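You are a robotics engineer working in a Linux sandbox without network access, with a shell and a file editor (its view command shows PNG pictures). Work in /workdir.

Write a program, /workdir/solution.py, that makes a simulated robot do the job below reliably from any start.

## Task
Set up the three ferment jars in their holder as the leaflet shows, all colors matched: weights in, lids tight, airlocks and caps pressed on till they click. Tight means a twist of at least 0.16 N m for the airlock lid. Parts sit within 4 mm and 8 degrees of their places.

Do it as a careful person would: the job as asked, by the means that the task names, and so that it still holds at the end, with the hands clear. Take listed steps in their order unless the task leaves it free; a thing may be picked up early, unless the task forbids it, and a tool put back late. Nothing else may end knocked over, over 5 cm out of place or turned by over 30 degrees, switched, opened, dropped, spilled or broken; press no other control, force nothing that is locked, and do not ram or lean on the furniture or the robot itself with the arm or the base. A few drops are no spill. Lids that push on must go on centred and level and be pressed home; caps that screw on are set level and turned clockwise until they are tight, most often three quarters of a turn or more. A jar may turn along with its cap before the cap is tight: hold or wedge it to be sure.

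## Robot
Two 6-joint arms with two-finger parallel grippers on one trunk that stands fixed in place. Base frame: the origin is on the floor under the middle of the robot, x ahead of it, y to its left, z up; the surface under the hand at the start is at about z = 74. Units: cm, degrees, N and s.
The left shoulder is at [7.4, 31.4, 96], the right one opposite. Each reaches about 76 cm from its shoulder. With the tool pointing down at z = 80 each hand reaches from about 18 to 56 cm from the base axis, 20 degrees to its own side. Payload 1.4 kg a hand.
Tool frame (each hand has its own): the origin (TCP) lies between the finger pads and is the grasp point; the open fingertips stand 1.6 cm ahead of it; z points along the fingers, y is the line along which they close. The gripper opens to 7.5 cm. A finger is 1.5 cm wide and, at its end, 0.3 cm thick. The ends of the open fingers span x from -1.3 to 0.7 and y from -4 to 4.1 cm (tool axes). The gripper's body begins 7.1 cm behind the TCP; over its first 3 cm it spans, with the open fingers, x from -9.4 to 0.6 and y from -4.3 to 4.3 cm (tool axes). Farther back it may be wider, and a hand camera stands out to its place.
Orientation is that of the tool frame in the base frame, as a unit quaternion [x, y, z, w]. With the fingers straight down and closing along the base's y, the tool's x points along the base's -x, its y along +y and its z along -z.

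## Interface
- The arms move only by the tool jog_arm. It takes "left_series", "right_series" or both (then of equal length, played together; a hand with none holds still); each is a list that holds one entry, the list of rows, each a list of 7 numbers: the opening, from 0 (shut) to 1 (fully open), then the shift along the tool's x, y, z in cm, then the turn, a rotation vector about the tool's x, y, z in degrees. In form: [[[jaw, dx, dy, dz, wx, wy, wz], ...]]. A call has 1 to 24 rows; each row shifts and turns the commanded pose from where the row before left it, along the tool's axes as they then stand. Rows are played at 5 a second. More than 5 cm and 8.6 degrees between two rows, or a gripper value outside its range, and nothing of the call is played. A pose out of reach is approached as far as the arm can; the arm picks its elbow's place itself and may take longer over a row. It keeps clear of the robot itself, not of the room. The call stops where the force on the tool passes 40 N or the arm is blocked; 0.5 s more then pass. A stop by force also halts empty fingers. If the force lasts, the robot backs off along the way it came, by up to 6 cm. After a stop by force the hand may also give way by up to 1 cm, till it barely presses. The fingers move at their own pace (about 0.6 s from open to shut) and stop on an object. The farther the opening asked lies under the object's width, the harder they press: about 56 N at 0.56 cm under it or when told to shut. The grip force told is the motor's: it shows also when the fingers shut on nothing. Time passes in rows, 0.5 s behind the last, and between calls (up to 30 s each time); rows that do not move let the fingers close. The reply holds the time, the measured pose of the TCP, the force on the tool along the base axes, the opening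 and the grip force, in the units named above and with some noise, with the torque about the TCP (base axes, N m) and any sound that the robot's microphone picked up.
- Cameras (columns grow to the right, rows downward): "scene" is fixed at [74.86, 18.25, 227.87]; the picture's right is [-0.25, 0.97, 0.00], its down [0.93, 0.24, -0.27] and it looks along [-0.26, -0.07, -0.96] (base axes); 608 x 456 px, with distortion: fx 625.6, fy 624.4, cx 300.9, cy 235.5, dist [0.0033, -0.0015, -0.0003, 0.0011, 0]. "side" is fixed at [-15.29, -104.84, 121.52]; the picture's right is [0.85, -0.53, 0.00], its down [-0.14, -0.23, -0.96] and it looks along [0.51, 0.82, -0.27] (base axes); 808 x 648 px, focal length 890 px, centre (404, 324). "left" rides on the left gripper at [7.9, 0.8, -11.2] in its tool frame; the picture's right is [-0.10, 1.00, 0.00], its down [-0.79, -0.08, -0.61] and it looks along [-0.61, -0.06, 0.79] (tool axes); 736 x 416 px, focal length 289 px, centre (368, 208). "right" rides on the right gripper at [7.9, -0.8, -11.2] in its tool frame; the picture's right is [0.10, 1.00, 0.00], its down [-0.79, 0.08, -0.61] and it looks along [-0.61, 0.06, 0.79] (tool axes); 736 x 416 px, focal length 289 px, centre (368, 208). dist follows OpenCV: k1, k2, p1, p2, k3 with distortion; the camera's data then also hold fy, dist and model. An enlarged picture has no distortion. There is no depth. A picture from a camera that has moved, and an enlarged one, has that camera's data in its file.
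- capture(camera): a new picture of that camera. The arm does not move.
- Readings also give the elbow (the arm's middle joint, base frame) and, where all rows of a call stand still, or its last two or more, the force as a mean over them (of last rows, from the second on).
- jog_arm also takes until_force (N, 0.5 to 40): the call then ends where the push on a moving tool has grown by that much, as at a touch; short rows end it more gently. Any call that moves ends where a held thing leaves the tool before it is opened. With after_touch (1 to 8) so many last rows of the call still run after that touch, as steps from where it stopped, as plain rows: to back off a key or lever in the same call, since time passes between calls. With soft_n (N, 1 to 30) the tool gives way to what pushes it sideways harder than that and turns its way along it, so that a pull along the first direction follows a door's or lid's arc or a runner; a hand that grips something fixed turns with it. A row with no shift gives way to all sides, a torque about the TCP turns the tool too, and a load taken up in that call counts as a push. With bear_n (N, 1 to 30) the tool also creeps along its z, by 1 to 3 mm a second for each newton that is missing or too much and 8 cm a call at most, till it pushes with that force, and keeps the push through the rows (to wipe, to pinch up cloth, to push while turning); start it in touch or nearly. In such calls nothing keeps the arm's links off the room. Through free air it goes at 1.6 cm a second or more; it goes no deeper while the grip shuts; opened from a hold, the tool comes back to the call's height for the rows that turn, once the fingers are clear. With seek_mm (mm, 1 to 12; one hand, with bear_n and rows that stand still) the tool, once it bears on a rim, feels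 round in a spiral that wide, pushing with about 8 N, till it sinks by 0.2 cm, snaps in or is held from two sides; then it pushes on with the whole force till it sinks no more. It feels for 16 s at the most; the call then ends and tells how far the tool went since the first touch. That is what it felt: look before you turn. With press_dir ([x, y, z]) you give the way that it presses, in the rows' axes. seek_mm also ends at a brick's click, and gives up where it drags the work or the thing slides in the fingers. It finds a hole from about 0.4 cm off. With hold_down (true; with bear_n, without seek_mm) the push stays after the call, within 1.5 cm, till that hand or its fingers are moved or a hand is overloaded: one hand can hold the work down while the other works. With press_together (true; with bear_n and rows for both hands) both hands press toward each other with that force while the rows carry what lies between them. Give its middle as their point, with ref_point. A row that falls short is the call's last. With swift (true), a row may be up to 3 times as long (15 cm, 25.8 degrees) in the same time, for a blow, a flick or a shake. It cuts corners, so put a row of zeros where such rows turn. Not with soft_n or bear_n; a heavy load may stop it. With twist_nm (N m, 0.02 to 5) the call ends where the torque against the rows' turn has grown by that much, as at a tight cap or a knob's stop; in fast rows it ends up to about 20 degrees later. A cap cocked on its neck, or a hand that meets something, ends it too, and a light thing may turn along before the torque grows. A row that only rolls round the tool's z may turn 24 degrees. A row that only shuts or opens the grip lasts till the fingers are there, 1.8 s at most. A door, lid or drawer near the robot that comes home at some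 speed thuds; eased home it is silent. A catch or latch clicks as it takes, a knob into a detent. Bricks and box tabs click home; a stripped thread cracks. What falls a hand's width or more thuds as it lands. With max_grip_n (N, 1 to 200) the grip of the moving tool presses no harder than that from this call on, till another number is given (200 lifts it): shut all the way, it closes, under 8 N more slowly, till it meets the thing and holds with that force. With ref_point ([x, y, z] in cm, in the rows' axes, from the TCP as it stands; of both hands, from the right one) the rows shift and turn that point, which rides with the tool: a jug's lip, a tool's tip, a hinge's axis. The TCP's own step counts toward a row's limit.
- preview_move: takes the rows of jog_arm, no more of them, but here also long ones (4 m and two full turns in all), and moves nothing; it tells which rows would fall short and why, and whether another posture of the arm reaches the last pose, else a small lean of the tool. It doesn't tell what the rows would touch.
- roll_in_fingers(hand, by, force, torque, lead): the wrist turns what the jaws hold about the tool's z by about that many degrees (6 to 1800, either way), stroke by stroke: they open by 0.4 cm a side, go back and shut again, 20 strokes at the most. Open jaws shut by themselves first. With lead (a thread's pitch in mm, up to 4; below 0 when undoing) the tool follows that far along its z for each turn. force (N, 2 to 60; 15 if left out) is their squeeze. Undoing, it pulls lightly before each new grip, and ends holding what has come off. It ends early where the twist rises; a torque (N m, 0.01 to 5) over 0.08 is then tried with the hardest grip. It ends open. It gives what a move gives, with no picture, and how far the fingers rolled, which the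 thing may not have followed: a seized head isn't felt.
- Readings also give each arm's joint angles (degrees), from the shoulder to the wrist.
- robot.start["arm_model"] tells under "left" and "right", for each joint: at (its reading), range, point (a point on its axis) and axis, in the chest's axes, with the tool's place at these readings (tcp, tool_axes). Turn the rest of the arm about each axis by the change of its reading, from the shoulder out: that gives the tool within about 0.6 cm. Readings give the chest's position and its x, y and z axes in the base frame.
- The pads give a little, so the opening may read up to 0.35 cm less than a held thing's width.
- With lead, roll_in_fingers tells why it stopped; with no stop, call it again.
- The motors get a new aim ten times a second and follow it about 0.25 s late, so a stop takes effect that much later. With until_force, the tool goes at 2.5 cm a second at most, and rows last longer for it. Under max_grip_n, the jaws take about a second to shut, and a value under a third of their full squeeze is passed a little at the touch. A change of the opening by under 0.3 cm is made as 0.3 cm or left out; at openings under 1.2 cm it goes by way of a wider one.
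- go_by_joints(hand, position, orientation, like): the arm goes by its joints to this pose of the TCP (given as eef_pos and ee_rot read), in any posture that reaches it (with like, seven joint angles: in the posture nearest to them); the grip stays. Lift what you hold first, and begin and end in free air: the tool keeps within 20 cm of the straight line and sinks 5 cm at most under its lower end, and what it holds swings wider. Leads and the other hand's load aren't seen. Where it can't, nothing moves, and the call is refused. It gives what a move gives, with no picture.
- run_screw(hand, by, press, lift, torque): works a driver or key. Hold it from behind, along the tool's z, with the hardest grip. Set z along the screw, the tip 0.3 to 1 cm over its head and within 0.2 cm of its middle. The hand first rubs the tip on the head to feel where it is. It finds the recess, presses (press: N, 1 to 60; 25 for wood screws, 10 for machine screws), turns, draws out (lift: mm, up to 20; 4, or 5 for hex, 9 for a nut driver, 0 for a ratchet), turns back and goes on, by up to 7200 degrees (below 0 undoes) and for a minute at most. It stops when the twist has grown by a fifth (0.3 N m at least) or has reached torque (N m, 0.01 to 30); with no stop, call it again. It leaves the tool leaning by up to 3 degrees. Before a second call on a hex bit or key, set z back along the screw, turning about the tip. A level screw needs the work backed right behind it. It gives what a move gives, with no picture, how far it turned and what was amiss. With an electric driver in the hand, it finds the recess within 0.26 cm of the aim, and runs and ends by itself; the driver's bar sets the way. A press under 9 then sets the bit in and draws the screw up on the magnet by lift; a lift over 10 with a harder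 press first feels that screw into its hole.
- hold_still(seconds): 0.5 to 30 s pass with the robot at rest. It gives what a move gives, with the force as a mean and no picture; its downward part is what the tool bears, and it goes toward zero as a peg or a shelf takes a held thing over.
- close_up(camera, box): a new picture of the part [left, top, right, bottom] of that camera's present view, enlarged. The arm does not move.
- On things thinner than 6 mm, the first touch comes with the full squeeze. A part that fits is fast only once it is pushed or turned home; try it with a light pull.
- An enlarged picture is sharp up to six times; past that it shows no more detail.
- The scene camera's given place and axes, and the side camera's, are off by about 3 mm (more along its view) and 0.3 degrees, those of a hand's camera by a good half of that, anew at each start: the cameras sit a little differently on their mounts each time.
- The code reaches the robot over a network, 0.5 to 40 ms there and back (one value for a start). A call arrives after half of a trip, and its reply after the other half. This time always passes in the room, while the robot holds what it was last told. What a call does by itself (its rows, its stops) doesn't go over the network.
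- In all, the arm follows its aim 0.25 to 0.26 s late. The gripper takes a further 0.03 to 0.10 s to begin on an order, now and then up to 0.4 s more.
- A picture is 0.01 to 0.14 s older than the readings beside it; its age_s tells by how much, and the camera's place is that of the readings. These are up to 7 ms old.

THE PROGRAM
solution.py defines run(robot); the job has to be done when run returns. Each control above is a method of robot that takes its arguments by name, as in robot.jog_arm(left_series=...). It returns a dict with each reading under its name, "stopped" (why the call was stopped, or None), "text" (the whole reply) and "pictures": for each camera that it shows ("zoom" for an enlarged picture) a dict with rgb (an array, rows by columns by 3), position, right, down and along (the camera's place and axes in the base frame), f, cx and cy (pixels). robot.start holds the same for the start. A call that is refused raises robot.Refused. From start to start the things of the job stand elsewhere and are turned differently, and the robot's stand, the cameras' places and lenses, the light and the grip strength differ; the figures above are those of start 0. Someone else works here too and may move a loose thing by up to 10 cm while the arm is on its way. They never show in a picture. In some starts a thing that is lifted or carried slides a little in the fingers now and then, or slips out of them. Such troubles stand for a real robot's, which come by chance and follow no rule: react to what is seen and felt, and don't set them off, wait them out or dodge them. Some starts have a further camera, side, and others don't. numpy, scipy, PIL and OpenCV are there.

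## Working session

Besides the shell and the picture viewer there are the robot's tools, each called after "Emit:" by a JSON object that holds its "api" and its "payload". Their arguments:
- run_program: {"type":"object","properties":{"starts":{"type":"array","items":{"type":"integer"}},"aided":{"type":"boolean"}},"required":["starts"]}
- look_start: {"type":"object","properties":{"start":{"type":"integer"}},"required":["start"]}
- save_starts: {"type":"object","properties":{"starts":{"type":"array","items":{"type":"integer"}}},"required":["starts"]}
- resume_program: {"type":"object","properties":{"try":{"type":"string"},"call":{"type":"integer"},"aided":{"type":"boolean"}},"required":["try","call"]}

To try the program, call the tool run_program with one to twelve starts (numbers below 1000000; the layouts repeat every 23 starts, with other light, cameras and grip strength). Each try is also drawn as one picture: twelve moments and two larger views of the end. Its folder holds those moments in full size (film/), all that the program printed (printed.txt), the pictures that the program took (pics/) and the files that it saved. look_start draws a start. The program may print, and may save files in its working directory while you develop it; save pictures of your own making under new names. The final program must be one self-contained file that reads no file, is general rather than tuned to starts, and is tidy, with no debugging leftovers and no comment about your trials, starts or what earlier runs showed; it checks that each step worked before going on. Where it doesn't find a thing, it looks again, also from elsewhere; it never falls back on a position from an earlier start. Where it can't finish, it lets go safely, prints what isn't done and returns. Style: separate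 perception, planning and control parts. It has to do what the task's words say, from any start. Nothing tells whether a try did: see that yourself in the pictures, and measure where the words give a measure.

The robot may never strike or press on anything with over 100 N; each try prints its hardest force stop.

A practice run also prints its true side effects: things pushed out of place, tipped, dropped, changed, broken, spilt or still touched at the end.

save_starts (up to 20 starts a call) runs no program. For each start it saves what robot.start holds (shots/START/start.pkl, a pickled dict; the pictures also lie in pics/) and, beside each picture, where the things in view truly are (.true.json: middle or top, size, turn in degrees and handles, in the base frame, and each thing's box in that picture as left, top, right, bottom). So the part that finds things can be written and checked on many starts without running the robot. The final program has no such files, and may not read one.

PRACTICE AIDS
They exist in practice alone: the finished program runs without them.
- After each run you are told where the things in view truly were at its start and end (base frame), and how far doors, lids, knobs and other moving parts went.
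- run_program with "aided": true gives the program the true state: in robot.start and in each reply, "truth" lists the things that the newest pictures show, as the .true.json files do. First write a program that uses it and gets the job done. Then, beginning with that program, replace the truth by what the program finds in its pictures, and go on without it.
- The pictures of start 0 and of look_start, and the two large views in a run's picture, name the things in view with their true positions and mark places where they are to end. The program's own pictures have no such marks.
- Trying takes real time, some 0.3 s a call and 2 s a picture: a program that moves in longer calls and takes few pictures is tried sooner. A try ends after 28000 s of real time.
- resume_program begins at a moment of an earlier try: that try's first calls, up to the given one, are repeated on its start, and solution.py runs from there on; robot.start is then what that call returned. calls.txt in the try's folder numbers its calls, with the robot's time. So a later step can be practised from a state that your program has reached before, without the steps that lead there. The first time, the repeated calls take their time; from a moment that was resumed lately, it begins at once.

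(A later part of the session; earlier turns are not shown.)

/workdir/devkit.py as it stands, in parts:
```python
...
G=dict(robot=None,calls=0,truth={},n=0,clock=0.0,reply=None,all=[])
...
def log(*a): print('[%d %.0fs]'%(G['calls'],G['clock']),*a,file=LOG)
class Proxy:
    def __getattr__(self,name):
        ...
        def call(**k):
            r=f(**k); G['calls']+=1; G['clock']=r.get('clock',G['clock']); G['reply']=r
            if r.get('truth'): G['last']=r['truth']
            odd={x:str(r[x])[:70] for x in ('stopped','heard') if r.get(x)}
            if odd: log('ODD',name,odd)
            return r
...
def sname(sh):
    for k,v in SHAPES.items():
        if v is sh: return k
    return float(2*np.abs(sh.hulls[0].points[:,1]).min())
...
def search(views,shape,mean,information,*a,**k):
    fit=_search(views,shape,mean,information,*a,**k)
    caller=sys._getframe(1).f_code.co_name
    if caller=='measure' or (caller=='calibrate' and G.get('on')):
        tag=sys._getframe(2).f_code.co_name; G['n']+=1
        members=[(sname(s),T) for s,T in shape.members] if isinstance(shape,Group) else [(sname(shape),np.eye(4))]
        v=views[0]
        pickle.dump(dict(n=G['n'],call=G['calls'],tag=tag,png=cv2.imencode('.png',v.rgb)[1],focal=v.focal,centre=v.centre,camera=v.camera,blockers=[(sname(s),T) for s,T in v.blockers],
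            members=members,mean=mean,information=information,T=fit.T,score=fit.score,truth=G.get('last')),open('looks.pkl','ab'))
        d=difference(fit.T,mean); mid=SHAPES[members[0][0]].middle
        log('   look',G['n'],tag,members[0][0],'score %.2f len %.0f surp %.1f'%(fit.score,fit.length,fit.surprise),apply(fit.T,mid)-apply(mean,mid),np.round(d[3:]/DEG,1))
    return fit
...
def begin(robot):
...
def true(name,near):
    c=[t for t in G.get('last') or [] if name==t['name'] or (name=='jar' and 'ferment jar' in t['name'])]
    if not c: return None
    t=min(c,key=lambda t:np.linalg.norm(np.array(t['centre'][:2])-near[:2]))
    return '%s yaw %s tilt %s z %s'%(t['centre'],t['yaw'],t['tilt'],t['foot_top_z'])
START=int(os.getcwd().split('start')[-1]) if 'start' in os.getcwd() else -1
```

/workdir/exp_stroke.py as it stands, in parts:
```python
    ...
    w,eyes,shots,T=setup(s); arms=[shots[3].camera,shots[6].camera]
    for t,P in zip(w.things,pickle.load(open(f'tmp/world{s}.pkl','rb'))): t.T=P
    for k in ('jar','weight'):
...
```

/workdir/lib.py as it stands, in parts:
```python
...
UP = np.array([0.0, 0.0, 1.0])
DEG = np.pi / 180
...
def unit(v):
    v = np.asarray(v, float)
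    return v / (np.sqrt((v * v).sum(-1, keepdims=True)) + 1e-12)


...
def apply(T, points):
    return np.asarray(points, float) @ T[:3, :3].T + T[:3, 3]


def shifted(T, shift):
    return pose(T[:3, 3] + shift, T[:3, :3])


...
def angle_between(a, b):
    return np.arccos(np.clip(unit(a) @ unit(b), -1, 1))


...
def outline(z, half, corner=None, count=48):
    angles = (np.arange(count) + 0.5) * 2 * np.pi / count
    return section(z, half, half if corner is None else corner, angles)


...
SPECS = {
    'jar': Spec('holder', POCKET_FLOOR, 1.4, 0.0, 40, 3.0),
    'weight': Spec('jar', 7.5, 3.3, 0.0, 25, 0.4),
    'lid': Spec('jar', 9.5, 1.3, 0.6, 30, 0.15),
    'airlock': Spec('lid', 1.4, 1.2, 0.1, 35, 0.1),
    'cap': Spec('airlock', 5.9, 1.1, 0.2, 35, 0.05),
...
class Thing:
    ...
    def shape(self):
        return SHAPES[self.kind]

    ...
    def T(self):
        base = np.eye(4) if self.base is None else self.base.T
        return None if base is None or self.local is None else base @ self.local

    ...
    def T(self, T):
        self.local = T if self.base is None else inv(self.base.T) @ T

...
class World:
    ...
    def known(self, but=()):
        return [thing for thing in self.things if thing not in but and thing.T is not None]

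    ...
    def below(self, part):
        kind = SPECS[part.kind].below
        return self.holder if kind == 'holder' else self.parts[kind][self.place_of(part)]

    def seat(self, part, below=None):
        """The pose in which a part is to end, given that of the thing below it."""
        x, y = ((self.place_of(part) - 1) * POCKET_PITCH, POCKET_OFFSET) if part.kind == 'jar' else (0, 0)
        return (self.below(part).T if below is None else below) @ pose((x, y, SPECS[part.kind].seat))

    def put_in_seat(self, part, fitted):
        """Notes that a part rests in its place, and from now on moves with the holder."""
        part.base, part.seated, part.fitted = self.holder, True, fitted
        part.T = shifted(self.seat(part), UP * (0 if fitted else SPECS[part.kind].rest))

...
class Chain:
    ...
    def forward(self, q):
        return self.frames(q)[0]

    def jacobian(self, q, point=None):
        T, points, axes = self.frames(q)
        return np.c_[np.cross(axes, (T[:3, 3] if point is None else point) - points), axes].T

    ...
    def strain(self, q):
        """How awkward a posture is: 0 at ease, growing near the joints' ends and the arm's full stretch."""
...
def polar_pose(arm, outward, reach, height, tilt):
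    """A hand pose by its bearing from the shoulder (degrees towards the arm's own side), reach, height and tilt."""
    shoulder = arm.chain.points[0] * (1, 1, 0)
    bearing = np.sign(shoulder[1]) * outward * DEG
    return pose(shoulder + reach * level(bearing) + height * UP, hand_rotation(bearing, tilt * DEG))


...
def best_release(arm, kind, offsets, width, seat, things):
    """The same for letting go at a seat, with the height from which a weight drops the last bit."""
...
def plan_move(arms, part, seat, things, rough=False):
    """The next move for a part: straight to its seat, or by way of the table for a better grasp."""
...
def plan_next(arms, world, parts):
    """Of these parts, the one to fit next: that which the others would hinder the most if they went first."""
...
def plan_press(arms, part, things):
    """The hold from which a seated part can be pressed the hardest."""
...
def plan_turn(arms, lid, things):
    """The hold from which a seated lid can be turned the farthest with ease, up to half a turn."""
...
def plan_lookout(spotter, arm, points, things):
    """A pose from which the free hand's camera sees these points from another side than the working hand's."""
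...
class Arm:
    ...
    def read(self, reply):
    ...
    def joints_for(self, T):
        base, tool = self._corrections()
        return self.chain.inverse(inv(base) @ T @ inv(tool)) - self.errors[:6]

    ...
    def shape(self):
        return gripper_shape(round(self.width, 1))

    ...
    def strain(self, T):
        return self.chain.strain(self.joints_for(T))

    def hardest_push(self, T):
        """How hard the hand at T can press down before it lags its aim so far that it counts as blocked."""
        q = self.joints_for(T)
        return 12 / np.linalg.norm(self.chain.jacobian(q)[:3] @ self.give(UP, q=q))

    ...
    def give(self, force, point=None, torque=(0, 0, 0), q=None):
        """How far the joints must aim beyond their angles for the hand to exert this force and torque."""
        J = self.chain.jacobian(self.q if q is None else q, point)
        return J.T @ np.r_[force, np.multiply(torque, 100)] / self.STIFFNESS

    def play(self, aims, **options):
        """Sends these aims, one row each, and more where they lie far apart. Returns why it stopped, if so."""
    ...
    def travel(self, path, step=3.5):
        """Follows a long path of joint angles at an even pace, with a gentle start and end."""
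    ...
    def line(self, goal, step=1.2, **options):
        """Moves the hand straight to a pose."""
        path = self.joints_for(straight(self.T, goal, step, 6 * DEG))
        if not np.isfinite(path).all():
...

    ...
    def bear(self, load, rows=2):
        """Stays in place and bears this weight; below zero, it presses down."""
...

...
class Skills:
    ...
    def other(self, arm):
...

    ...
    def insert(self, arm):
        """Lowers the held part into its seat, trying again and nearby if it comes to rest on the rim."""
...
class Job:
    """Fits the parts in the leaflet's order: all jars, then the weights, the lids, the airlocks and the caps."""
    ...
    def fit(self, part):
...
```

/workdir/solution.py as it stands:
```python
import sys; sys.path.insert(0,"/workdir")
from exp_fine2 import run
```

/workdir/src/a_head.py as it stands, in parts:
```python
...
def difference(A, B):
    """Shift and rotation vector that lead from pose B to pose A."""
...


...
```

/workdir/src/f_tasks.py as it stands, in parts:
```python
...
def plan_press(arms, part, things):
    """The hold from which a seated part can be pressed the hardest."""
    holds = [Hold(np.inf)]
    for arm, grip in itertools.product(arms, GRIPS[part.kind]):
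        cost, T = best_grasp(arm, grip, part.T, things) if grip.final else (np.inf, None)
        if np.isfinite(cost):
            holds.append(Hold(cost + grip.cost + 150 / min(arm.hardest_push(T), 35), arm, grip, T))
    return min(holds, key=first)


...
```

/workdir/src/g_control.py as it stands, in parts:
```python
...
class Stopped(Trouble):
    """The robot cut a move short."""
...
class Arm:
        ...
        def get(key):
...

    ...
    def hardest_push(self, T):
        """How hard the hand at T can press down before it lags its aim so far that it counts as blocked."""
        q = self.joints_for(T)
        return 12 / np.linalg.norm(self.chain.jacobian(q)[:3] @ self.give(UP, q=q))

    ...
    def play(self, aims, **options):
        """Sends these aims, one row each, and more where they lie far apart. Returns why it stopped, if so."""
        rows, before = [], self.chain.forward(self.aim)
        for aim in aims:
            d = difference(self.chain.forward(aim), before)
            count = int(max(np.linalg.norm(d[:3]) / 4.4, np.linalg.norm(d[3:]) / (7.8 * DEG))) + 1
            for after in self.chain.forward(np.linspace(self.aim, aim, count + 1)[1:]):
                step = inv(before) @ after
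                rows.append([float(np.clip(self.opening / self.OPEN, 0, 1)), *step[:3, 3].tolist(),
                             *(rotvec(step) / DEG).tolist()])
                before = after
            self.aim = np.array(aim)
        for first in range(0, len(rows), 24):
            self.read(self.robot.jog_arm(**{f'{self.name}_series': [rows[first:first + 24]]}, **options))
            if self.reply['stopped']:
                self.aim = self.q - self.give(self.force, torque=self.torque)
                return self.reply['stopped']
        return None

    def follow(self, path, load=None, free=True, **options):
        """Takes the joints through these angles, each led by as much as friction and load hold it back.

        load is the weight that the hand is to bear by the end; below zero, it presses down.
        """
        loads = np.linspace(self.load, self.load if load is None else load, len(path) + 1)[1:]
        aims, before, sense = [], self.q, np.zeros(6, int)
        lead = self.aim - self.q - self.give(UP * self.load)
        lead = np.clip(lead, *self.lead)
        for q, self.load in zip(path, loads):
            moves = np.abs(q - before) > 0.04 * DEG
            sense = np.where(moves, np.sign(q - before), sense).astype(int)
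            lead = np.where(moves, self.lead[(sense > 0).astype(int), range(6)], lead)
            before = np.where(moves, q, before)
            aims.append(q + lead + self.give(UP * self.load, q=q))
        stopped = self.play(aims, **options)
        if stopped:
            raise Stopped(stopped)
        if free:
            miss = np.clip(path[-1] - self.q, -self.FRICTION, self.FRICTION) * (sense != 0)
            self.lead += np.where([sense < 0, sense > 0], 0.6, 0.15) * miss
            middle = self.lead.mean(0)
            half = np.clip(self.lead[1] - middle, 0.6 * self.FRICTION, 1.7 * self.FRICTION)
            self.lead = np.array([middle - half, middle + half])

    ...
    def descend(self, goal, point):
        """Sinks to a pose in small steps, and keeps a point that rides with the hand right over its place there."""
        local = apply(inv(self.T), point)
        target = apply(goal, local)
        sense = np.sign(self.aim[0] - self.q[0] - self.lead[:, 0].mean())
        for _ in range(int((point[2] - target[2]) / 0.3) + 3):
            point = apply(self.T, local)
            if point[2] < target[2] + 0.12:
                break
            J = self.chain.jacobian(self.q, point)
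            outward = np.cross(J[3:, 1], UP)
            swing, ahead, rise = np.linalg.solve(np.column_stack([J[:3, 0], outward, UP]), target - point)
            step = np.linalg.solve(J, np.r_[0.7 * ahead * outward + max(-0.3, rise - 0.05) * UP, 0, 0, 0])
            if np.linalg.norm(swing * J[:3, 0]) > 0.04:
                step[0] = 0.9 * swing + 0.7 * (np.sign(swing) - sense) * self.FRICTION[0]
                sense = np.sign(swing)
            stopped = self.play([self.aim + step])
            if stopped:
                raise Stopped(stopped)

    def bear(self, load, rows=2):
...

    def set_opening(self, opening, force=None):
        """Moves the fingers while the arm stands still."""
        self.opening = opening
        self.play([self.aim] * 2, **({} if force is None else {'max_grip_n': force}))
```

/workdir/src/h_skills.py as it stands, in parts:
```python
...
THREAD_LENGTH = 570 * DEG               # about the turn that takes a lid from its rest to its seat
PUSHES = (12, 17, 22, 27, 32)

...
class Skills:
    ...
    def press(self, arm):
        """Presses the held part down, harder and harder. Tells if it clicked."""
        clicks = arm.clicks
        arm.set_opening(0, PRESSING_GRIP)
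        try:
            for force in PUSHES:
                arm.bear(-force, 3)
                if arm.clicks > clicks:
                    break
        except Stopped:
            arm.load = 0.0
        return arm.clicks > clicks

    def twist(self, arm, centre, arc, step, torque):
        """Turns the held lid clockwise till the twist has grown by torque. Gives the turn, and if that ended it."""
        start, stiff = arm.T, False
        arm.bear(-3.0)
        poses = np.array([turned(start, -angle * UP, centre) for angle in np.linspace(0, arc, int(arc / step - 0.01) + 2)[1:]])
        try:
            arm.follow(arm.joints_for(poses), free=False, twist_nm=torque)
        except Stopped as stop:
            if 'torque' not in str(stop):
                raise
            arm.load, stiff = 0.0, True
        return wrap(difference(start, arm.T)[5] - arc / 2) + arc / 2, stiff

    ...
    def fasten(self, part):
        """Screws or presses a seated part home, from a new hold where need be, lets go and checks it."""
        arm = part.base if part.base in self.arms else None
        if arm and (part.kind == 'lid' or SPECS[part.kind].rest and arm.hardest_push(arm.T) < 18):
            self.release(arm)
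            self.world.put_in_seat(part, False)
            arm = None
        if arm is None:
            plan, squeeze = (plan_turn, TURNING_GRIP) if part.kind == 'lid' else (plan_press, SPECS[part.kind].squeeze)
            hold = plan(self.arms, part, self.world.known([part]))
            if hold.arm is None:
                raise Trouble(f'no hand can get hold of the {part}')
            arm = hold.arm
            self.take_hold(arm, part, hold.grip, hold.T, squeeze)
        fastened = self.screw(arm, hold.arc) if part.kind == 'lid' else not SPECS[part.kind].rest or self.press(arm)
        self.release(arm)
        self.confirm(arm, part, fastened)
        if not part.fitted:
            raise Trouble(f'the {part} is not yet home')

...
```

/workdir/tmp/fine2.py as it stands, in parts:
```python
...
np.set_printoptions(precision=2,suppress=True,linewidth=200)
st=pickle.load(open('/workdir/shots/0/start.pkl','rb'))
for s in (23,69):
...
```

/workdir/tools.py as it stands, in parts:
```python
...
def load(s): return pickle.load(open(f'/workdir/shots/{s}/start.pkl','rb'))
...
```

```bash
cd /workdir && cat > exp_plan2.py <<'E'
import sys,time,pickle
from lib import *
np.set_printoptions(precision=1,suppress=True,linewidth=200)
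class R: start=pickle.load(open('shots/0/start.pkl','rb'))
for s in map(int,sys.argv[1:]):
    job=Job(R); w=job.world; arms=job.arms
    for t,P in zip(w.things,pickle.load(open(f'tmp/world{s}.pkl','rb'))): t.T=P
    t0=time.time(); print(s,w.holder.T[:2,3])
    for kind in w.KINDS:
        todo=list(w.parts[kind]); o=[]
        while todo:
            p=plan_next(arms,w,todo); todo.remove(p); d=str(p.colour)[0]+':'
            for k in range(3):
                m=plan_move(arms,p,w.seat(p),w.known([p]))
                d+=' %s t%.0f'%(m.arm.name[0],m.grip.tilt)
                if m.spot is None: break
                p.T=m.spot; d+=' ->'
            a=m.arm; c,T,drop=best_release(a,kind,m.grip.offsets,m.grip.width,w.seat(p),w.known([p]))
            a.q=a.joints_for(shifted(T,(SPECS[kind].travel+1.6-drop)*UP)); a.width=m.grip.width
            b=w.below(p); r=min(p.shape.radius,b.shape.radius); o_=job.skills.other(a)
            pts=apply(w.seat(p),np.vstack([outline(SPECS[kind].travel + z, r, count=8) for z in (-4 * (kind != 'jar'), -1, 0, 1)]))
            L=plan_lookout(o_,a,pts,w.known([p,b]))
            if L is None: d+=' NOLOOK'
            else:
                cam=apply(L,o_.mount[:3,3])-pts.mean(0); own=apply(a.T,a.mount[:3,3])-pts.mean(0)
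                d+=' [d%.0f el%.0f an%.0f]'%(np.linalg.norm(cam),90-angle_between(cam,UP)/DEG,angle_between(cam,own)/DEG)
            w.put_in_seat(p,False)
            if kind=='lid':
                h=plan_turn(arms,p,w.known([p])); d+=' turn %s t%d %.0f'%(h.arm.name[0],h.grip.tilt,h.arc/DEG)
            if kind in('airlock','cap'):
                h=plan_press(arms,p,w.known([p])); d+=' F%.0f>%s t%d F%.0f'%(a.hardest_push(T),h.arm.name[0],h.grip.tilt,h.arm.hardest_push(h.T))
            w.put_in_seat(p,True); o.append(d)
        print('  ',kind[:3],' | '.join(o),'%.0fs'%(time.time()-t0))
E
ls shots | head -3; (python3 exp_plan2.py 23 24 25 27 > tmp/p1.txt 2>&1 & python3 exp_plan2.py 28 29 32 33 > tmp/p2.txt 2>&1; wait); cat tmp/p1.txt tmp/p2.txt
```

```text
0
1
10
23 [42.2 14.8]
   jar o: l t28 [d32 el10 an70] | p: l t21 [d27 el10 an77] | g: l t28 [d27 el10 an84] 1s
   wei N: l t25 [d32 el10 an61] | N: l t15 [d32 el10 an77] | N: l t15 [d32 el10 an84] 4s
   lid o: l t45 [d32 el10 an97] turn l t10 180 | p: l t25 [d32 el10 an77] turn l t10 180 | g: r t20 [d32 el32 an99] turn l t10 180 9s
   air o: r t60 [d32 el20 an90] F10>l t15 F30 | p: r t60 [d32 el20 an95] F12>l t7 F41 | g: r t-45 [d32 el20 an66] F21>l t7 F48 19s
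   cap o: l t20 [d32 el10 an99] F28>l t15 F30 | p: r t45 [d32 el20 an99] F14>l t10 F40 | g: l t25 [d32 el10 an86] F40>l t10 F47 21s
24 [46.6 15. ]
   jar o: l t42 [d27 el10 an88] | p: l t35 [d27 el10 an85] | g: l t35 [d27 el10 an105] 1s
   wei N: l t30 [d32 el10 an89] | N: l t15 [d32 el10 an87] | N: l t15 [d32 el10 an87] 3s
   lid o: r t50 [d32 el10 an105] turn l t40 140 | p: l t40 [d32 el10 an92] turn l t10 180 | g: r t45 [d32 el20 an104] turn l t10 180 6s
   air o: r t120 -> r t52 [d32 el10 an91] F11>l t22 F21 | p: r t52 [d32 el20 an100] F12>l t7 F34 | g: l t135 -> r t52 [d32 el20 an100] F12>l t7 F48 12s
   cap o: l t35 [d32 el10 an101] F17>l t30 F19 | p: r t50 [d39 el10 an103] F12>l t10 F34 | g: l t40 [d32 el10 an78] F26>l t10 F46 15s
25 [51.2  5.8]
   jar o: l t35 [d27 el10 an83] | p: l t28 [d27 el10 an81] | g: l t49 [d32 el32 an91] 1s
   wei N: l t40 [d32 el10 an86] | N: l t25 [d32 el10 an90] | N: l t15 [d32 el10 an87] 3s
   lid o: r t55 [d32 el10 an82] turn l t50 110 | p: r t40 [d32 el10 an99] turn l t30 160 | g: r t20 [d32 el20 an93] turn l t10 180 7s
   air o: r t-45 -> l t52 [d32 el10 an91] F13>l t37 F15 | g: r t-45 [d39 el10 an88] F21>l t7 F34 | p: r t75 [d32 el20 an96] F12>l t22 F23 19s
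   cap o: l t50 [d32 el10 an93] F14>l t40 F15 | p: r t45 [d32 el10 an100] F14>l t25 F22 | g: r t30 [d39 el10 an99] F20>l t10 F34 21s
27 [51.8 12.9]
   jar o: l t35 [d32 el20 an77] | p: l t28 [d27 el10 an83] | g: l t28 [d27 el10 an81] 1s
   wei N: l t40 [d32 el10 an92] | N: l t20 [d32 el10 an84] | N: l t15 [d32 el10 an90] 2s
   lid o: l t50 [d32 el10 an77] turn l t55 120 | p: l t35 [d32 el10 an86] turn l t20 180 | g: r t40 [d32 el32 an113] turn l t10 180 6s
   air o: r t120 -> l t52 [d32 el10 an76] F13>l t37 F15 | p: l t-45 [d32 el10 an88] F21>l t15 F27 | g: r t120 -> r t52 [d32 el20 an88] F13>l t7 F40 18s
   cap o: l t45 [d32 el10 an83] F14>l t40 F15 | p: l t50 [d32 el10 an88] F15>l t20 F25 | g: l t35 [d32 el10 an86] F22>l t10 F39 20s
28 [47.6 18.9]
   jar o: l t49 [d32 el20 an83] | p: l t42 [d32 el10 an87] | g: l t49 [d39 el10 an38] 1s
   wei N: l t20 [d32 el10 an91] | N: l t15 [d32 el10 an103] | N: l t15 [d32 el10 an103] 4s
   lid o: r t40 [d32 el20 an98] turn l t20 180 | p: l t25 [d32 el10 an110] turn l t10 180 | g: l t50 [d32 el10 an88] turn l t10 180 8s
   air o: r t120 -> r t52 [d32 el20 an91] F13>l t15 F28 | p: r t60 [d32 el20 an98] F11>l t7 F33 | g: l t-45 [d32 el10 an85] F26>l t7 F35 19s
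   cap o: l t25 [d32 el10 an87] F23>l t20 F26 | p: l t35 [d32 el10 an92] F24>l t10 F34 | g: l t25 [d32 el10 an98] F30>l t10 F35 21s
29 [55.8 11.8]
   jar g: l t49 [d39 el10 an55] | p: l t28 [d27 el10 an87] | o: l t49 [d27 el10 an85] 1s
   wei N: l t45 [d32 el10 an75] | N: l t30 [d32 el10 an91] | N: l t20 [d32 el10 an90] 2s
   lid g: r t5 -> l t45 [d32 el10 an86] turn l t55 100 | p: l t45 [d32 el10 an93] turn l t40 130 | o: r t35 [d32 el10 an108] turn l t20 180 5s
   air g: r t105 -> l t52 [d32 el10 an92] F12>l t45 F13 | o: r t38 [d32 el20 an88] F16>l t15 F28 | p: r t120 -> r t60 [d32 el20 an89] F11>l t30 F18 15s
   cap g: l t50 [d32 el10 an76] F12>l t45 F13 | p: l t50 [d32 el10 an94] F14>l t30 F19 | o: l t25 [d32 el10 an98] F23>l t20 F26 17s
32 [54.6 17.8]
   jar o: l t42 [d32 el10 an76] | p: l t49 [d32 el10 an71] | g: l t35 [d27 el10 an79] 1s
   wei N: l t40 [d32 el10 an77] | N: l t25 [d32 el10 an72] | N: l t15 [d32 el10 an80] 2s
   lid o: l t50 [d39 el10 an60] turn l t55 120 | p: l t35 [d32 el10 an71] turn l t25 170 | g: r t45 [d32 el20 an96] turn l t10 180 5s
   air o: r t60 -> l t52 [d39 el10 an61] F13>l t37 F15 | p: l t-45 [d39 el10 an72] F21>l t22 F23 | g: l t-45 [d39 el10 an71] F28>l t7 F38 18s
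   cap o: l t45 [d32 el10 an78] F14>l t40 F15 | p: l t55 [d32 el10 an71] F15>l t20 F24 | g: l t40 [d32 el10 an81] F22>l t10 F37 21s
33 [41.7 -0.1]
   jar p: l t28 [d27 el10 an85] | g: l t28 [d32 el20 an98] | o: l t35 [d32 el20 an65] 1s
   wei N: l t20 [d32 el10 an102] | N: l t30 [d32 el20 an91] | N: l t15 [d32 el20 an84] 4s
   lid p: r t5 [d32 el10 an65] turn r t15 180 | g: r t10 [d32 el20 an95] turn r t10 180 | o: r t25 [d32 el20 an108] turn l t10 180 7s
   air p: r t68 [d32 el20 an82] F17>r t15 F29 | g: r t-90 -> l t60 [d32 el32 an95] F13>r t7 F37 | o: r t52 [d32 el20 an86] F15>l t7 F38 20s
   cap p: r t20 [d32 el20 an74] F27>r t15 F30 | g: r t10 [d32 el10 an99] F37>r t10 F37 | o: r t35 [d39 el10 an92] F18>l t10 F38 22s
```

```bash
cd /workdir && cat runs/013_start23/solution.py | head -60; for s in 46 69 92; do ./L 013_start$s | cut -c1-200| head -24; done
```

```text
import sys; sys.path.insert(0,"/workdir")
from exp_fine import run
[123 173s] touch [43.05 20.26 77.23] reach 41.61153806337853 [0.4 -1. -0.9]
[124 175s] bear 8 [0.01 -0.01 -0.52] [-0.16 -0.44 -0.01] F [-0.89 -0.62 4.69] tq [0.01 -0.06 -0.03]
[124 175s] clock: 175.4
left_eef_pos: [43.07, 20.25, 76.71]
left_ee_rot: [0.16, 0.984, 0.022, 0.075]
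left_ft_force: [-2.8, -0.2, 7.7]
left_mean force: [-0.89, -0.62, 4.69]
left_ft_torque: [0.01, -0.06, -0.03]
left_width: 0.0
left_grip_force: 43.7
left_joint angles: [16.6, 40.1, 0.0, 100.5, 31.1, 93.6, -2.2]
le
[125 178s] bear 12 [-0.03 -0.05 -0.71] [-0.2 -0.32 -0.04] F [-3.41 -0.96 11.76] tq [0.02 -0.09 -0.01]
[126 180s] bear 16 [-0.14 -0.25 -1.18] [-0.39 -0.04 -0.28] F [-4.79 -1.18 15.13] tq [0.04 -0.14 -0.04]
[127 183s] bear 20 [-0.19 -0.34 -1.45] [-0.43 0.11 -0.41] F [-5.89 -1.13 19.68] tq [0. -0.1 -0.02]
[128 184s] after [-0.18 -0.34 -1.45] [-0.43 0.1 -0.4] F [-6.11 -0.85 20.39] tq [0.04 -0.07 -0.05]
[129 185s] relaxed [-0.19 -0.37 -1.21] [-0.51 0.15 -0.46] F [-2.7 0.1 1.6] tq [-0.02 0.03 0.03]
[130 186s] mine+bear 8 [-0.2 -0.39 -1.33] [-0.49 0.21 -0.49] F [-2.2 0.2 10.2] tq [0.02 -0.01 -0.05]
[130 186s] offset [-0.69 0.23 -1.48] [-0.13 1.9 0.81 -1.27 -0.22 0.02]
[131 188s] mine+bear 12 [-0.25 -0.39 -1.38] [-0.47 0.5 -0.6] F [-2.9 -0.8 15.] tq [0.01 -0.1 0.01]
[131 188s] offset [-1.43 0.39 -2.34] [-0.1 2.9 1.62 -1.76 -0.33 0.16]
[132 189s] mine+bear 16 [-0.28 -0.43 -1.46] [-0.47 0.55 -0.63] F [-2.5 -1.3 19.5] tq [0.07 0. -0.03]
[132 189s] offset [-2.28 0.61 -3.19] [-0.14 4.05 2.2 -1.78 -0.56 0.18]
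[133 190s] mine+bear 20 [-0.31 -0.41 -1.5] [-0.33 0.71 -0.74] F [-2.5 -0.6 24.3] tq [0.03 -0.01 -0.02]
[122 164s] touch [27.81 2.04 75.86] reach 38.83555329849184 [0.8 2.6 6.9]
[123 166s] bear 8 [0.01 -0.01 -0.02] [0.01 -0.01 -0.01] F [0.06 1.14 9.3] tq [-0.16 0.03 0.04]
[123 166s] clock: 166.2
left_eef_pos: [28.52, 56.64, 96.15]
left_ee_rot: [-0.001, 1.0, 0.007, -0.001]
left_ft_force: [0.9, -0.7, -0.4]
left_mean force: [-0.05, 0.06, -0.02]
left_ft_torque: [-0.02, 0.03, 0.02]
left_width: 7.5
left_grip_force: 0.1
left_joint angles: [-44.4, 23.3, 0.0, 80.6, 75.6, 90.6, -44.3]
le
[124 169s] bear 12 [-0. -0.02 -0.06] [-0.02 0.01 -0.01] F [-0.39 0.07 12.76] tq [-0.13 0.06 0.]
[125 171s] bear 16 [0.01 -0.02 -0.12] [-0.02 0.02 -0.02] F [-1.31 -1.27 16.07] tq [-0.17 0.05 -0.01]
[126 174s] bear 20 [0. -0.02 -0.18] [-0.02 0.02 -0.01] F [-2.19 -2.73 19.99] tq [-0.13 0.07 -0.02]
[127 175s] after [0. -0.02 -0.17] [-0.05 0.05 -0.01] F [-2.41 -3.29 21.13] tq [-0.11 0.01 -0.03]
[128 176s] relaxed [0.07 0.05 0.07] [-0.04 0.1 0.02] F [0.2 -1.3 1.1] tq [-0.04 0.02 0.01]
[129 177s] mine+bear 8 [0.06 -0. -0.05] [-0.27 0.27 0.01] F [-0.2 -0.9 10.6] tq [-0.06 0.03 -0.02]
[129 177s] offset [-0.95 -1.29 -1.74] [0.06 2.01 1.47 -0.42 -0.06 -0.03]
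[130 178s] mine+bear 12 [0.03 -0. -0.11] [-0.69 0.56 0.02] F [-1.6 -1.5 15.6] tq [-0.05 0.02 0.01]
[130 178s] offset [-1.41 -2.03 -2.6] [0.02 2.89 2.54 -1.01 -0.06 -0.07]
[131 180s] mine+bear 16 [-0.02 0.02 -0.17] [-1.06 0.84 -0.01] F [-0.6 -0.2 19.2] tq [-0.1 0.07 0.01]
[131 180s] offset [-1.86 -2.77 -3.49] [-0.04 4.14 3.11 -1.15 -0.04 -0.16]
[132 181s] mine+bear 20 [-0.04 0.01 -0.24] [-1.58 1.32 0.05] F [0.5 1.6 23.6] tq [-0.12 0.08 0.03]
[122 163s] touch [56.01 5.77 75.61] reach 55.47504123477512 [-0.7 1.3 8.3]
[123 166s] bear 8 [0.05 0.07 -0.] [-0.05 -0.03 0.05] F [-3.03 1.63 8.74] tq [0.09 0.06 -0.02]
[123 166s] clock: 165.5
left_eef_pos: [56.07, 5.85, 75.61]
left_ee_rot: [0.213, 0.929, -0.068, 0.295]
left_ft_force: [-4.0, 1.6, 9.1]
left_mean force: [-3.03, 1.63, 8.74]
left_ft_torque: [0.09, 0.06, -0.02]
left_width: 0.0
left_grip_force: 43.1
left_joint angles: [25.8, 55.5, 0.0, 79.7, 9.4, 90.1, 0.0]
left_el
[124 168s] bear 12 [0.06 0.11 -0.05] [-0.02 -0.01 0.12] F [-6.47 3.36 12.16] tq [0.04 0.01 0.]
[125 170s] bear 16 [0.06 0.09 -0.12] [-0.01 -0.02 0.11] F [-10.63 5.08 16.24] tq [0.04 0.02 0.03]
[126 173s] bear 20 [0.06 0.09 -0.17] [0.11 0.19 0.13] F [-13.21 6.42 20.01] tq [0.05 0. -0.04]
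[127 174s] after [0.06 0.09 -0.17] [0.11 0.19 0.13] F [-13.41 6.48 20.03] tq [0.07 0.02 0.03]
[128 176s] relaxed [-0.07 0.24 0.09] [0.42 1.17 0.39] F [-0.6 0.2 2.4] tq [0.01 -0.06 -0.03]
[129 177s] mine+bear 8 [-0.26 0.09 -0.09] [0.67 1.45 0.15] F [-2.9 0.6 10.4] tq [0.05 -0.02 0.01]
[129 177s] offset [-3.44 1.71 -4.22] [-0.13 2.88 2.4 2.88 -0.3 -0.1]
[130 178s] mine+bear 12 [-0.32 0.22 -0.23] [0.91 1.95 0.23] F [-2.8 1.4 15.6] tq [0.04 -0.05 0.]
[130 178s] offset [-5.4 2.57 -6.23] [-0.03 4.47 3.74 4.09 -0.23 -0.09]
[131 179s] mine+bear 16 [-0.46 0.24 -0.38] [0.97 2.08 0.2] F [-0.7 0.2 20.9] tq [0.02 -0.04 -0.03]
[131 179s] offset [-7.36 3.56 -8.07] [-0.07 6.5 3.97 6.52 -0.24 -0.1]
[132 181s] ODD jog_arm {'stopped': 'stopped in row 3 (left hand): the arm was blocked (hand on something o'}
```

```bash
cd /workdir && cat > exp_block.py <<'E'
from devkit import *
def run(robot):
    job,_=begin(robot); arm=job.arms[1]; arm.opening=0
    place={24:(12,58,80,45),27:(15,58,80,40)}[START]
    T0=polar_pose(arm,*place); arm.travel([arm.joints_for(shifted(T0,12*UP))]); arm.travel([arm.joints_for(T0)])
    log('at',arm.T[:3,3],'hardest',arm.hardest_push(arm.T))
    arm.line(shifted(T0,-7*UP),.6,free=False); arm.bear(-3); log('touch',arm.T[:3,3],arm.force,arm.hardest_push(arm.T))
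    q0=arm.q.copy()
    def aims(Fs): return [q0+arm.give(-F*UP,q=q0) for F in Fs]
    def tr(name,a,**k):
        try: s=arm.play(a,**k)
        except Exception as e: s='EXC '+str(e)[:200]
        log(name,'|',s,'| F',arm.force,'at',arm.T[:3,3],'lag %.1f'%np.linalg.norm(arm.chain.forward(arm.aim)[:3,3]-arm.chain.forward(arm.q)[:3,3]))
        if s: log('    ',arm.reply['text'].split('stopped')[-1][:300].replace('\n',' / '))
    def reset(name):
        # a deliberate joint move makes the commanded pose known again
        arm.play(aims([2,0])+[arm.joints_for(T0)]*2)
        r=job.eyes.robot.go_by_joints(hand='right',position=arm.chain.forward(arm.joints_for(T0))[:3,3].tolist(),orientation=Rotation.from_matrix(arm.chain.forward(arm.joints_for(T0))[:3,:3]).as_quat().tolist())
        arm.read(r); arm.aim=arm.joints_for(T0); log('   reset',(arm.q-arm.aim)/DEG)
        arm.play([q0+(arm.aim-q0)*.3,q0]+aims([3,3]))
    if START==24:
        tr('slow',aims(np.linspace(3,26,24))); reset('')
        tr('pulse20',aims([7,11,15,18,20,20,20,16,12,8,4])); reset('')
        tr('pulse26',aims([7,11,15,19,23,26,26,26,22,18,14,10,6])); reset('')
        tr('hold20',aims([7,11,15,18]+[20]*12+[16,12,8,4])); reset('')
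        tr('until',aims([7,11,15,18,20,20,20]),until_force=40); reset('')
    else:
        R=arm.chain.forward(q0)[:3,:3]
        for F in (20,26):
            a=aims(np.r_[np.linspace(3,F,12),[F]*4])
            tr('bear rows %d'%F,a,bear_n=F,press_dir=(R.T@-UP).tolist()); reset('')
        tr('pre',aims([6,9,11]))
        R=arm.chain.forward(arm.aim)[:3,:3]; d=unit(arm.chain.jacobian(q0)[:3]@arm.give(-UP,q=q0)); log('dir',d)
        for F in (14,17,20):
            tr('bear down %d'%F,[arm.aim]*6,bear_n=F,press_dir=(R.T@-UP).tolist())
        reset('')
        tr('pre',aims([6,9,11]))
        R=arm.chain.forward(arm.aim)[:3,:3]
        for F in (11,14,17):
            tr('bear along %d'%F,[arm.aim]*6,bear_n=F,press_dir=(R.T@d).tolist())
        reset('')
    arm.travel([arm.joints_for(shifted(T0,10*UP))])
E
echo 'import sys; sys.path.insert(0,"/workdir")
from exp_block import run' > solution.py; python3 - <<'E'
import sys; sys.path.insert(0,'/workdir')
import pickle
from lib import *
np.set_printoptions(precision=1,suppress=True)
class R: start=pickle.load(open('/workdir/shots/0/start.pkl','rb'))
job=Job(R); a=job.arms[1]
for p in ((12,58,80,45),(15,58,80,40)):
    T=polar_pose(a,*p); print(T[:3,3],a.strain(T),a.strain(shifted(T,12*UP)),a.strain(shifted(T,-5*UP)),a.hardest_push(T))
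    q=a.joints_for(shifted(T,-5*UP)); print(a.chain.forward(q+a.give(-26*UP,q=q))[:3,3],(q+a.give(-26*UP,q=q))/DEG,a.chain.limits.T/DEG)
E
```

```text
[ 62.7 -42.1  80. ] 0.0 0.0 0.0 12.90704749049596
[ 45.4 -38.4  60.1] [-12.   68.8  91.6   9.7  90.    0. ] [[-148.  -88.    2.  -88.    2. -118.]
 [ 173.  118.  175.   88.  178.  118.]]
[ 62. -45.  80.] 0.0 0.043013619261237965 0.0 13.642994215936504
[ 45.9 -40.7  60.7] [-15.   70.7  84.2  17.9  90.    0. ] [[-148.  -88.    2.  -88.    2. -118.]
 [ 173.  118.  175.   88.  178.  118.]]
```

Emit:
{"api": "run_program", "payload": {"starts": [24,27], "aided": true}}

```text
start 24: the program ran to its end; ended at 53 s after 25 calls; force stops 1, the hardest at 40 N; side effects: none; picture: runs/016_start24/film.png
truly, at the start (base frame, cm): jar holder middle [46.8, 15.6, 74.9], turned -35.0 degrees; cabbage ferment jar middle [59.3, 49.0, 80.2], turned -7.0 degrees; pickling weight middle [46.1, 55.8, 76.2], turned 81.0 degrees; beet ferment jar middle [60.9, 38.4, 80.2], turned -27.0 degrees; pickling weight middle [45.2, 45.9, 76.2], turned -1.0 degrees; carrot ferment jar middle [56.7, 59.2, 80.0], turned -34.0 degrees; pickling weight middle [51.9, 38.2, 76.2], turned 91.0 degrees; airlock lid middle [53.5, -27.9, 76.1], turned 156.0 degrees; airlock middle [63.5, -3.9, 76.4], turned 97.0 degrees; airlock cap middle [46.0, -16.5, 75.5], turned 90.0 degrees; airlock lid middle [53.9, -6.2, 76.1], turned 135.0 degrees; airlock middle [62.0, -16.5, 78.7], turned 90.0 degrees; airlock cap middle [46.0, -25.5, 75.5], turned 90.0 degrees; airlock lid middle [54.0, -16.5, 76.1], turned 90.0 degrees; airlock middle [61.2, -21.6, 76.4], turned 87.0 degrees; airlock cap middle [46.0, -7.5, 75.5], turned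 90.0 degrees
truly, at the end (base frame, cm): jar holder middle [46.8, 15.6, 74.9], turned -35.0 degrees; cabbage ferment jar middle [59.3, 49.0, 80.2], turned -7.0 degrees; pickling weight middle [46.1, 55.8, 76.2], turned 81.0 degrees; beet ferment jar middle [60.9, 38.4, 80.2], turned -27.0 degrees; pickling weight middle [45.2, 45.9, 76.2], turned -1.0 degrees; carrot ferment jar middle [56.7, 59.2, 80.0], turned -34.0 degrees; pickling weight middle [51.9, 38.2, 76.2], turned 91.0 degrees; airlock lid middle [53.5, -27.9, 76.1], turned 156.0 degrees; airlock middle [63.5, -3.9, 76.4], turned 97.0 degrees; airlock cap middle [46.0, -16.5, 75.5], turned 90.0 degrees; airlock lid middle [53.9, -6.2, 76.1], turned 135.0 degrees; airlock middle [62.0, -16.5, 78.7], turned 90.0 degrees; airlock cap middle [46.0, -25.5, 75.5], turned 90.0 degrees; airlock lid middle [54.0, -16.5, 76.1], turned 90.0 degrees; airlock middle [61.2, -21.6, 76.4], turned 87.0 degrees; airlock cap middle [46.0, -7.5, 75.5], turned 90.0 degrees

start 27: the program ran to its end; ended at 44 s after 27 calls; force stops 0; side effects: none; picture: runs/016_start27/film.png
truly, at the start (base frame, cm): jar holder middle [52.0, 12.9, 74.9], turned -4.0 degrees; cabbage ferment jar middle [56.6, 44.4, 80.2], turned -106.0 degrees; pickling weight middle [44.3, 54.0, 76.2], turned 177.0 degrees; beet ferment jar middle [59.9, 31.1, 80.2], turned 70.0 degrees; pickling weight middle [43.9, 46.1, 76.2], turned -33.0 degrees; carrot ferment jar middle [55.2, 56.4, 80.2], turned 135.0 degrees; pickling weight middle [49.4, 33.3, 76.2], turned -138.0 degrees; airlock lid middle [51.4, -26.0, 76.1], turned -11.0 degrees; airlock middle [70.9, -9.6, 75.6], turned 164.0 degrees; airlock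 cap middle [44.8, -15.3, 75.5], turned 4.0 degrees; airlock lid middle [54.0, -7.5, 76.1], turned 90.0 degrees; airlock middle [61.4, 4.4, 75.6], turned -58.0 degrees; airlock cap middle [43.8, -23.1, 75.5], turned 83.0 degrees; airlock lid middle [55.7, -15.9, 76.1], turned 12.0 degrees; airlock middle [57.8, -20.1, 76.4], turned 130.0 degrees; airlock cap middle [44.8, -7.6, 75.5], turned 138.0 degrees
truly, at the end (base frame, cm): jar holder middle [52.0, 12.9, 74.9], turned -4.0 degrees; cabbage ferment jar middle [56.6, 44.4, 80.2], turned -106.0 degrees; pickling weight middle [44.3, 54.0, 76.2], turned 177.0 degrees; beet ferment jar middle [59.9, 31.1, 80.2], turned 70.0 degrees; pickling weight middle [43.9, 46.1, 76.2], turned -33.0 degrees; carrot ferment jar middle [55.2, 56.4, 80.2], turned 135.0 degrees; pickling weight middle [49.4, 33.3, 76.2], turned -138.0 degrees; airlock lid middle [51.4, -26.0, 76.1], turned -11.0 degrees; airlock middle [70.9, -9.6, 75.6], turned 164.0 degrees; airlock cap middle [44.8, -15.3, 75.5], turned 4.0 degrees; airlock lid middle [54.0, -7.5, 76.1], turned 90.0 degrees; airlock middle [61.4, 4.4, 75.6], turned -58.0 degrees; airlock cap middle [43.8, -23.1, 75.5], turned 83.0 degrees; airlock lid middle [55.7, -15.9, 76.1], turned 12.0 degrees; airlock middle [57.8, -20.1, 76.4], turned 130.0 degrees; airlock cap middle [44.8, -7.6, 75.5], turned 138.0 degrees
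```

```bash
cd /workdir; for s in 24 27; do grep -v ODD runs/016_start$s/dev.txt | sed -E 's/ +/ /g' | cut -c1-330; echo; done
```

```text
[2 5s] at [ 62.87 -42.29 80.28] hardest 12.825569393495776
[4 9s] touch [ 63.06 -42.06 76.07] [-5.3 0.5 6.7] 12.634030717140503
[5 15s] slow | stopped in row 24 (right hand): the arm was blocked (hand on something outside); the commanded pose is now the measured one | F [-4.1 1.3 2.7] at [ 63.37 -42.26 76.3 ] lag 0.9
[5 15s] in row 24 (right hand): the arm was blocked (hand on something outside); the commanded pose is now the measured one
[7 17s] reset [ 0.07 0.87 -1.04 0.78 0.09 0.2 ]
[9 21s] pulse20 | None | F [-4.5 0.7 5.5] at [ 62.85 -42.13 76.1 ] lag 3.7
[11 23s] reset [-0.02 0.96 0.16 0.19 -0. 0.21]
[13 27s] pulse26 | stopped in row 8 (right hand): the arm was blocked (hand on something outside); the commanded pose is now the measured one | F [-4.5 0.2 3. ] at [ 63.15 -42.1 76.32] lag 0.9
[13 27s] in row 8 (right hand): the arm was blocked (hand on something outside); the commanded pose is now the measured one
[15 29s] reset [-0.02 0.93 -0.57 0.57 -0. 0. ]
[17 35s] hold20 | None | F [ 0.7 -0.6 4. ] at [ 62.92 -41.98 76.11] lag 3.7
[19 37s] reset [-0.06 0.88 0.75 -0.45 -0.11 -0. ]
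[21 47s] until | stopped in row 8 (right hand): the arm was blocked (hand on something outside); the commanded pose is now the measured one | F [-6.19 0.96 24.59] at [ 62.79 -42.2 76.19] lag 17.6
[21 47s] in row 8 (right hand): the arm was blocked (hand on something outside); the commanded pose is now the measured one
[23 50s] reset [ 0.02 0.31 0.58 -0.31 0.04 0.11]

[2 5s] at [ 62.2 -45.09 80.33] hardest 13.536951216934662
[4 9s] touch [ 62.1 -44.91 75.16] [-1.2 0.8 6.9] 13.417502845168942
[5 12s] bear rows 20 | stopped in row 13 (right hand): the arm was blocked (hand on something outside); the commanded pose is now the measured one | F [-4.3 1. 4.1] at [ 62.09 -45.04 75.19] lag 0.8
[5 12s] in row 13 (right hand): the arm was blocked (hand on something outside); the commanded pose is now the measured one
[7 14s] reset [-0.04 1.07 -0.27 0.48 -0.09 0.03]
[9 18s] bear rows 26 | stopped in row 10 (right hand): the arm was blocked (hand on something outside); the commanded pose is now the measured one | F [-4. 0.9 4.4] at [ 61.85 -44.98 75.21] lag 1.0
[9 18s] in row 10 (right hand): the arm was blocked (hand on something outside); the commanded pose is now the measured one
[11 20s] reset [-0.12 1.13 -0.65 0.72 -0.09 0.01]
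[13 23s] pre | None | F [-2.5 -0.8 15.1] at [ 61.64 -44.86 74.99] lag 9.2
[13 23s] dir [-0.57 0.15 -0.81]
[14 25s] bear down 14 | None | F [-3.13 0.45 15.68] at [ 61.62 -44.88 74.97] lag 9.2
[15 26s] bear down 17 | None | F [-4.9 0.95 16.63] at [ 61.62 -44.88 74.93] lag 9.2
[16 28s] bear down 20 | None | F [-9.3 2.38 19.67] at [ 61.64 -44.89 74.88] lag 9.1
[18 31s] reset [-0.01 1.03 0.61 -0.42 -0.08 -0. ]
[20 33s] pre | None | F [-2. 0. 14.3] at [ 61.68 -44.94 74.96] lag 9.2
[21 35s] bear along 11 | None | F [-2.84 0.58 14.47] at [ 61.68 -44.95 74.95] lag 9.2
[22 37s] bear along 14 | None | F [-3.4 0.53 16.67] at [ 61.68 -44.93 74.91] lag 9.2
[23 38s] bear along 17 | None | F [-5. 0.92 18.93] at [ 61.65 -44.92 74.85] lag 9.1
[25 41s] reset [-0.03 0.19 0.47 -0.6 -0.16 -0.03]
```

```bash
cd /workdir && python3 - <<'E'
def sub(path,a,b,cnt=1):
    s=open(path).read(); assert a in s,(path,a); open(path,'w').write(s.replace(a,b,cnt))
p='src/g_control.py'
sub(p,'''        """How hard the hand at T can press down before it lags its aim so far that it counts as blocked."""
        q = self.joints_for(T)
        return 12 / np''','''        """How hard the hand at T can push down before it lags its aim so far that it counts as blocked."""
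        q = self.joints_for(T)
        return 21 / np''')
sub(p,'''        """Sends these aims, one row each, and more where they lie far apart. Returns why it stopped, if so."""''','''        """Sends these aims, one row each, and more where they lie far apart."""''')
sub(p,'''                self.aim = self.q - self.give(self.force, torque=self.torque)
                return self.reply['stopped']
        return None
''','''                self.aim, self.load = self.q.copy(), 0.0
                raise Stopped(self.reply['stopped'])
''')
sub(p,'''        stopped = self.play(aims, **options)
        if stopped:
            raise Stopped(stopped)
''','''        self.play(aims, **options)
''')
sub(p,'''            stopped = self.play([self.aim + step])
            if stopped:
                raise Stopped(stopped)
''','''            self.play([self.aim + step])
''')
sub(p,'''    def set_opening(self''','''    def push(self, force):
        """Pushes straight down with this force for a moment, and eases off again."""
        self.load = -2.0
        loads = np.r_[-force * np.array([0.25, 0.5, 0.7, 0.85, 1, 1, 1, 1, 0.8, 0.6, 0.4, 0.2]), self.load]
        self.play([self.q + self.give(load * UP) for load in loads])

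    def set_opening(self''')
p='src/h_skills.py'
sub(p,'PUSHES = (12, 17, 22, 27, 32)','PUSHES = (13, 19, 25, 31)')
sub(p,'''        try:
            for force in PUSHES:
                arm.bear(-force, 3)
                if arm.clicks > clicks:
                    break
        except Stopped:
            arm.load = 0.0
        return''','''        with contextlib.suppress(Stopped):
            for force in np.unique(np.minimum(PUSHES, arm.hardest_push(arm.T))):
                if arm.clicks == clicks:
                    arm.push(force)
        return''')
sub(p,"            arm.load, stiff = 0.0, True","            stiff = True")
sub(p,"if arm and (part.kind == 'lid' or SPECS[part.kind].rest and arm.hardest_push(arm.T) < 18):","if arm and part.kind == 'lid':")
sub('src/f_tasks.py',"150 / min(arm.hardest_push(T), 35)","200 / min(arm.hardest_push(T), 45)")
s=open('devkit.py').read()
i=s.index("        v=views[0]"); j=s.index("        d=difference(fit.T,mean)")
s=s[:i]+'''        pickle.dump(dict(n=G['n'],call=G['calls'],tag=tag,views=[dict(png=cv2.imencode('.jpg',v.rgb,[cv2.IMWRITE_JPEG_QUALITY,97])[1],focal=v.focal,centre=v.centre,camera=v.camera,blockers=[(sname(s),T) for s,T in v.blockers]) for v in views],
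            members=members,mean=mean,information=information,T=fit.T,score=fit.score,truth=G.get('last')),open('looks.pkl','ab'))
'''+s[j:]
s=s.replace("members[0][0],'score %.2f","members[0][0],'x%d'%len(views),'score %.2f")
s=s.replace("""            if r.get('truth'): G['last']=r['truth']""","""            if r.get('truth'):
                G['last']=r['truth']; G['recent']=[x for x in G.get('recent',[]) if x[0]>=G['calls']-1]+[(G['calls'],r['truth'])]""")
open('devkit.py','w').write(s)
E
sh build.sh; cat showlook.py; python3 - <<'E'
import json,glob
print(json.load(open(glob.glob('/workdir/shots/0/**/*left.true.json',recursive=True)[0])))
E
```

```text
import sys; sys.path.insert(0,'/workdir')
from tools import *
from lib import *
np.set_printoptions(precision=2,suppress=True,linewidth=200)
def looks(run):
    import glob
    f=open(glob.glob(f'/workdir/runs/{run}/looks.pkl')[0],'rb'); out={}
    while True:
        try: r=pickle.load(f); out[r['n']]=r
        except (EOFError,pickle.UnpicklingError): return out
def shape_of(k): return SHAPES[k] if isinstance(k,str) else gripper_shape(k)
def view_of(r):
    v=View(dict(rgb=cv2.imdecode(r['png'],1),f=r['focal'][0],cx=r['centre'][0]+.5,cy=r['centre'][1]+.5),r['camera'],[(shape_of(k),T) for k,T in r['blockers']]); return v
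def body_of(r):
    g=Group([]); g.members=[(SHAPES[k],T) for k,T in r['members']]; return g
def overlay(L,ns,raw=False):
    img=None
    for n,c in zip(ns,((0,255,255),(255,255,0),(255,0,255))):
        r=L[n]; v=view_of(r); img=v.rgb.copy() if img is None else img
        if not raw: img=draw(v,[(body_of(r),r['T'])],img,c,spacing=max(0.06,3/v.scale(r['T'][:3,3])))
    cv2.putText(img,'%s %s'%(ns,r['tag']),(4,16),0,.5,(255,255,255),1); return img
if __name__=='__main__':
    L=looks(sys.argv[1]); ims=[overlay(L,[int(x) for x in a.rstrip('r').split('+')],a.endswith('r')) for a in sys.argv[2:]]
    mosaic(ims,2,'/workdir/tmp/a.png')
{'time_s': 0.0, 'things': [{'name': 'jar holder', 'centre': [42.8, 14.9, 74.9], 'size': [29.0, 11.0, 1.8], 'yaw': 30.0, 'tilt': 0, 'foot_top_z': [74.0, 75.8], 'box': [0, 126, 184, 285]}, {'name': 'cabbage ferment jar', 'centre': [56.2, 45.2, 80.2], 'size': [5.9, 5.9, 10.8], 'yaw': -157.0, 'tilt': 0, 'foot_top_z': [74.8, 85.6], 'box': [296, 252, 326, 336]}, {'name': 'pickling weight', 'centre': [46.1, 58.4, 76.0], 'size': [4.2, 4.2, 2.9], 'yaw': -155.0, 'tilt': 21, 'foot_top_z': [73.7, 78.4], 'box': [367, 201, 397, 229]}, {'name': 'beet ferment jar', 'centre': [54.5, 35.5, 80.2], 'size': [5.9, 5.9, 10.8], 'yaw': -90.0, 'tilt': 0, 'foot_top_z': [74.8, 85.6]}, {'name': 'pickling weight', 'centre': [41.3, 48.4, 76.2], 'size': [4.2, 4.2, 2.9], 'yaw': 179.0, 'tilt': 0, 'foot_top_z': [74.8, 77.7], 'box': [294, 175, 324, 205]}, {'name': 'carrot ferment jar', 'centre': [54.5, 53.5, 80.2], 'size': [5.9, 5.9, 10.8], 'yaw': -90.0, 'tilt': 0, 'foot_top_z': [74.8, 85.6], 'box': [331, 243, 375, 327]}, {'name': 'pickling weight', 'centre': [47.0, 35.2, 76.2], 'size': [4.2, 4.2, 2.9], 'yaw': 109.0, 'tilt': 0, 'foot_top_z': [74.8, 77.7], 'box': [205, 215, 238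, 242]}, {'name': 'airlock lid', 'centre': [49.0, -25.5, 76.1], 'size': [5.8, 5.8, 2.6], 'yaw': 90.0, 'tilt': 0, 'foot_top_z': [74.8, 77.4]}, {'name': 'airlock', 'centre': [67.2, -11.1, 75.6], 'size': [3.2, 3.2, 7.0], 'yaw': 177.0, 'tilt': 90, 'foot_top_z': [73.7, 77.5], 'box': [0, 314, 34, 333]}, {'name': 'airlock cap', 'centre': [39.0, -13.8, 75.5], 'size': [3.9, 3.9, 1.4], 'yaw': 175.0, 'tilt': 0, 'foot_top_z': [74.8, 76.1]}, {'name': 'airlock lid', 'centre': [48.2, -5.2, 76.1], 'size': [5.8, 5.8, 2.6], 'yaw': 9.0, 'tilt': 0, 'foot_top_z': [74.8, 77.4]}, {'name': 'airlock', 'centre': [41.3, -21.5, 76.4], 'size': [3.2, 3.2, 7.0], 'yaw': 164.0, 'tilt': 90, 'foot_top_z': [74.2, 78.7]}, {'name': 'airlock cap', 'centre': [42.5, -27.5, 75.5], 'size': [3.9, 3.9, 1.4], 'yaw': -3.0, 'tilt': 0, 'foot_top_z': [74.8, 76.1]}, {'name': 'airlock lid', 'centre': [49.0, -16.5, 76.1], 'size': [5.8, 5.8, 2.6], 'yaw': 90.0, 'tilt': 0, 'foot_top_z': [74.8, 77.4]}, {'name': 'airlock', 'centre': [57.0, -25.5, 78.7], 'size': [3.2, 3.2, 7.0], 'yaw': 90.0, 'tilt': 0, 'foot_top_z': [75.2, 82.2]}, {'name': 'airlock cap', 'centre': [39.3, -5.4, 75.5], 'size': [3.9, 3.9, 1.4], 'yaw': 1.0, 'tilt': 0, 'foot_top_z': [74.8, 76.1]}]}
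```

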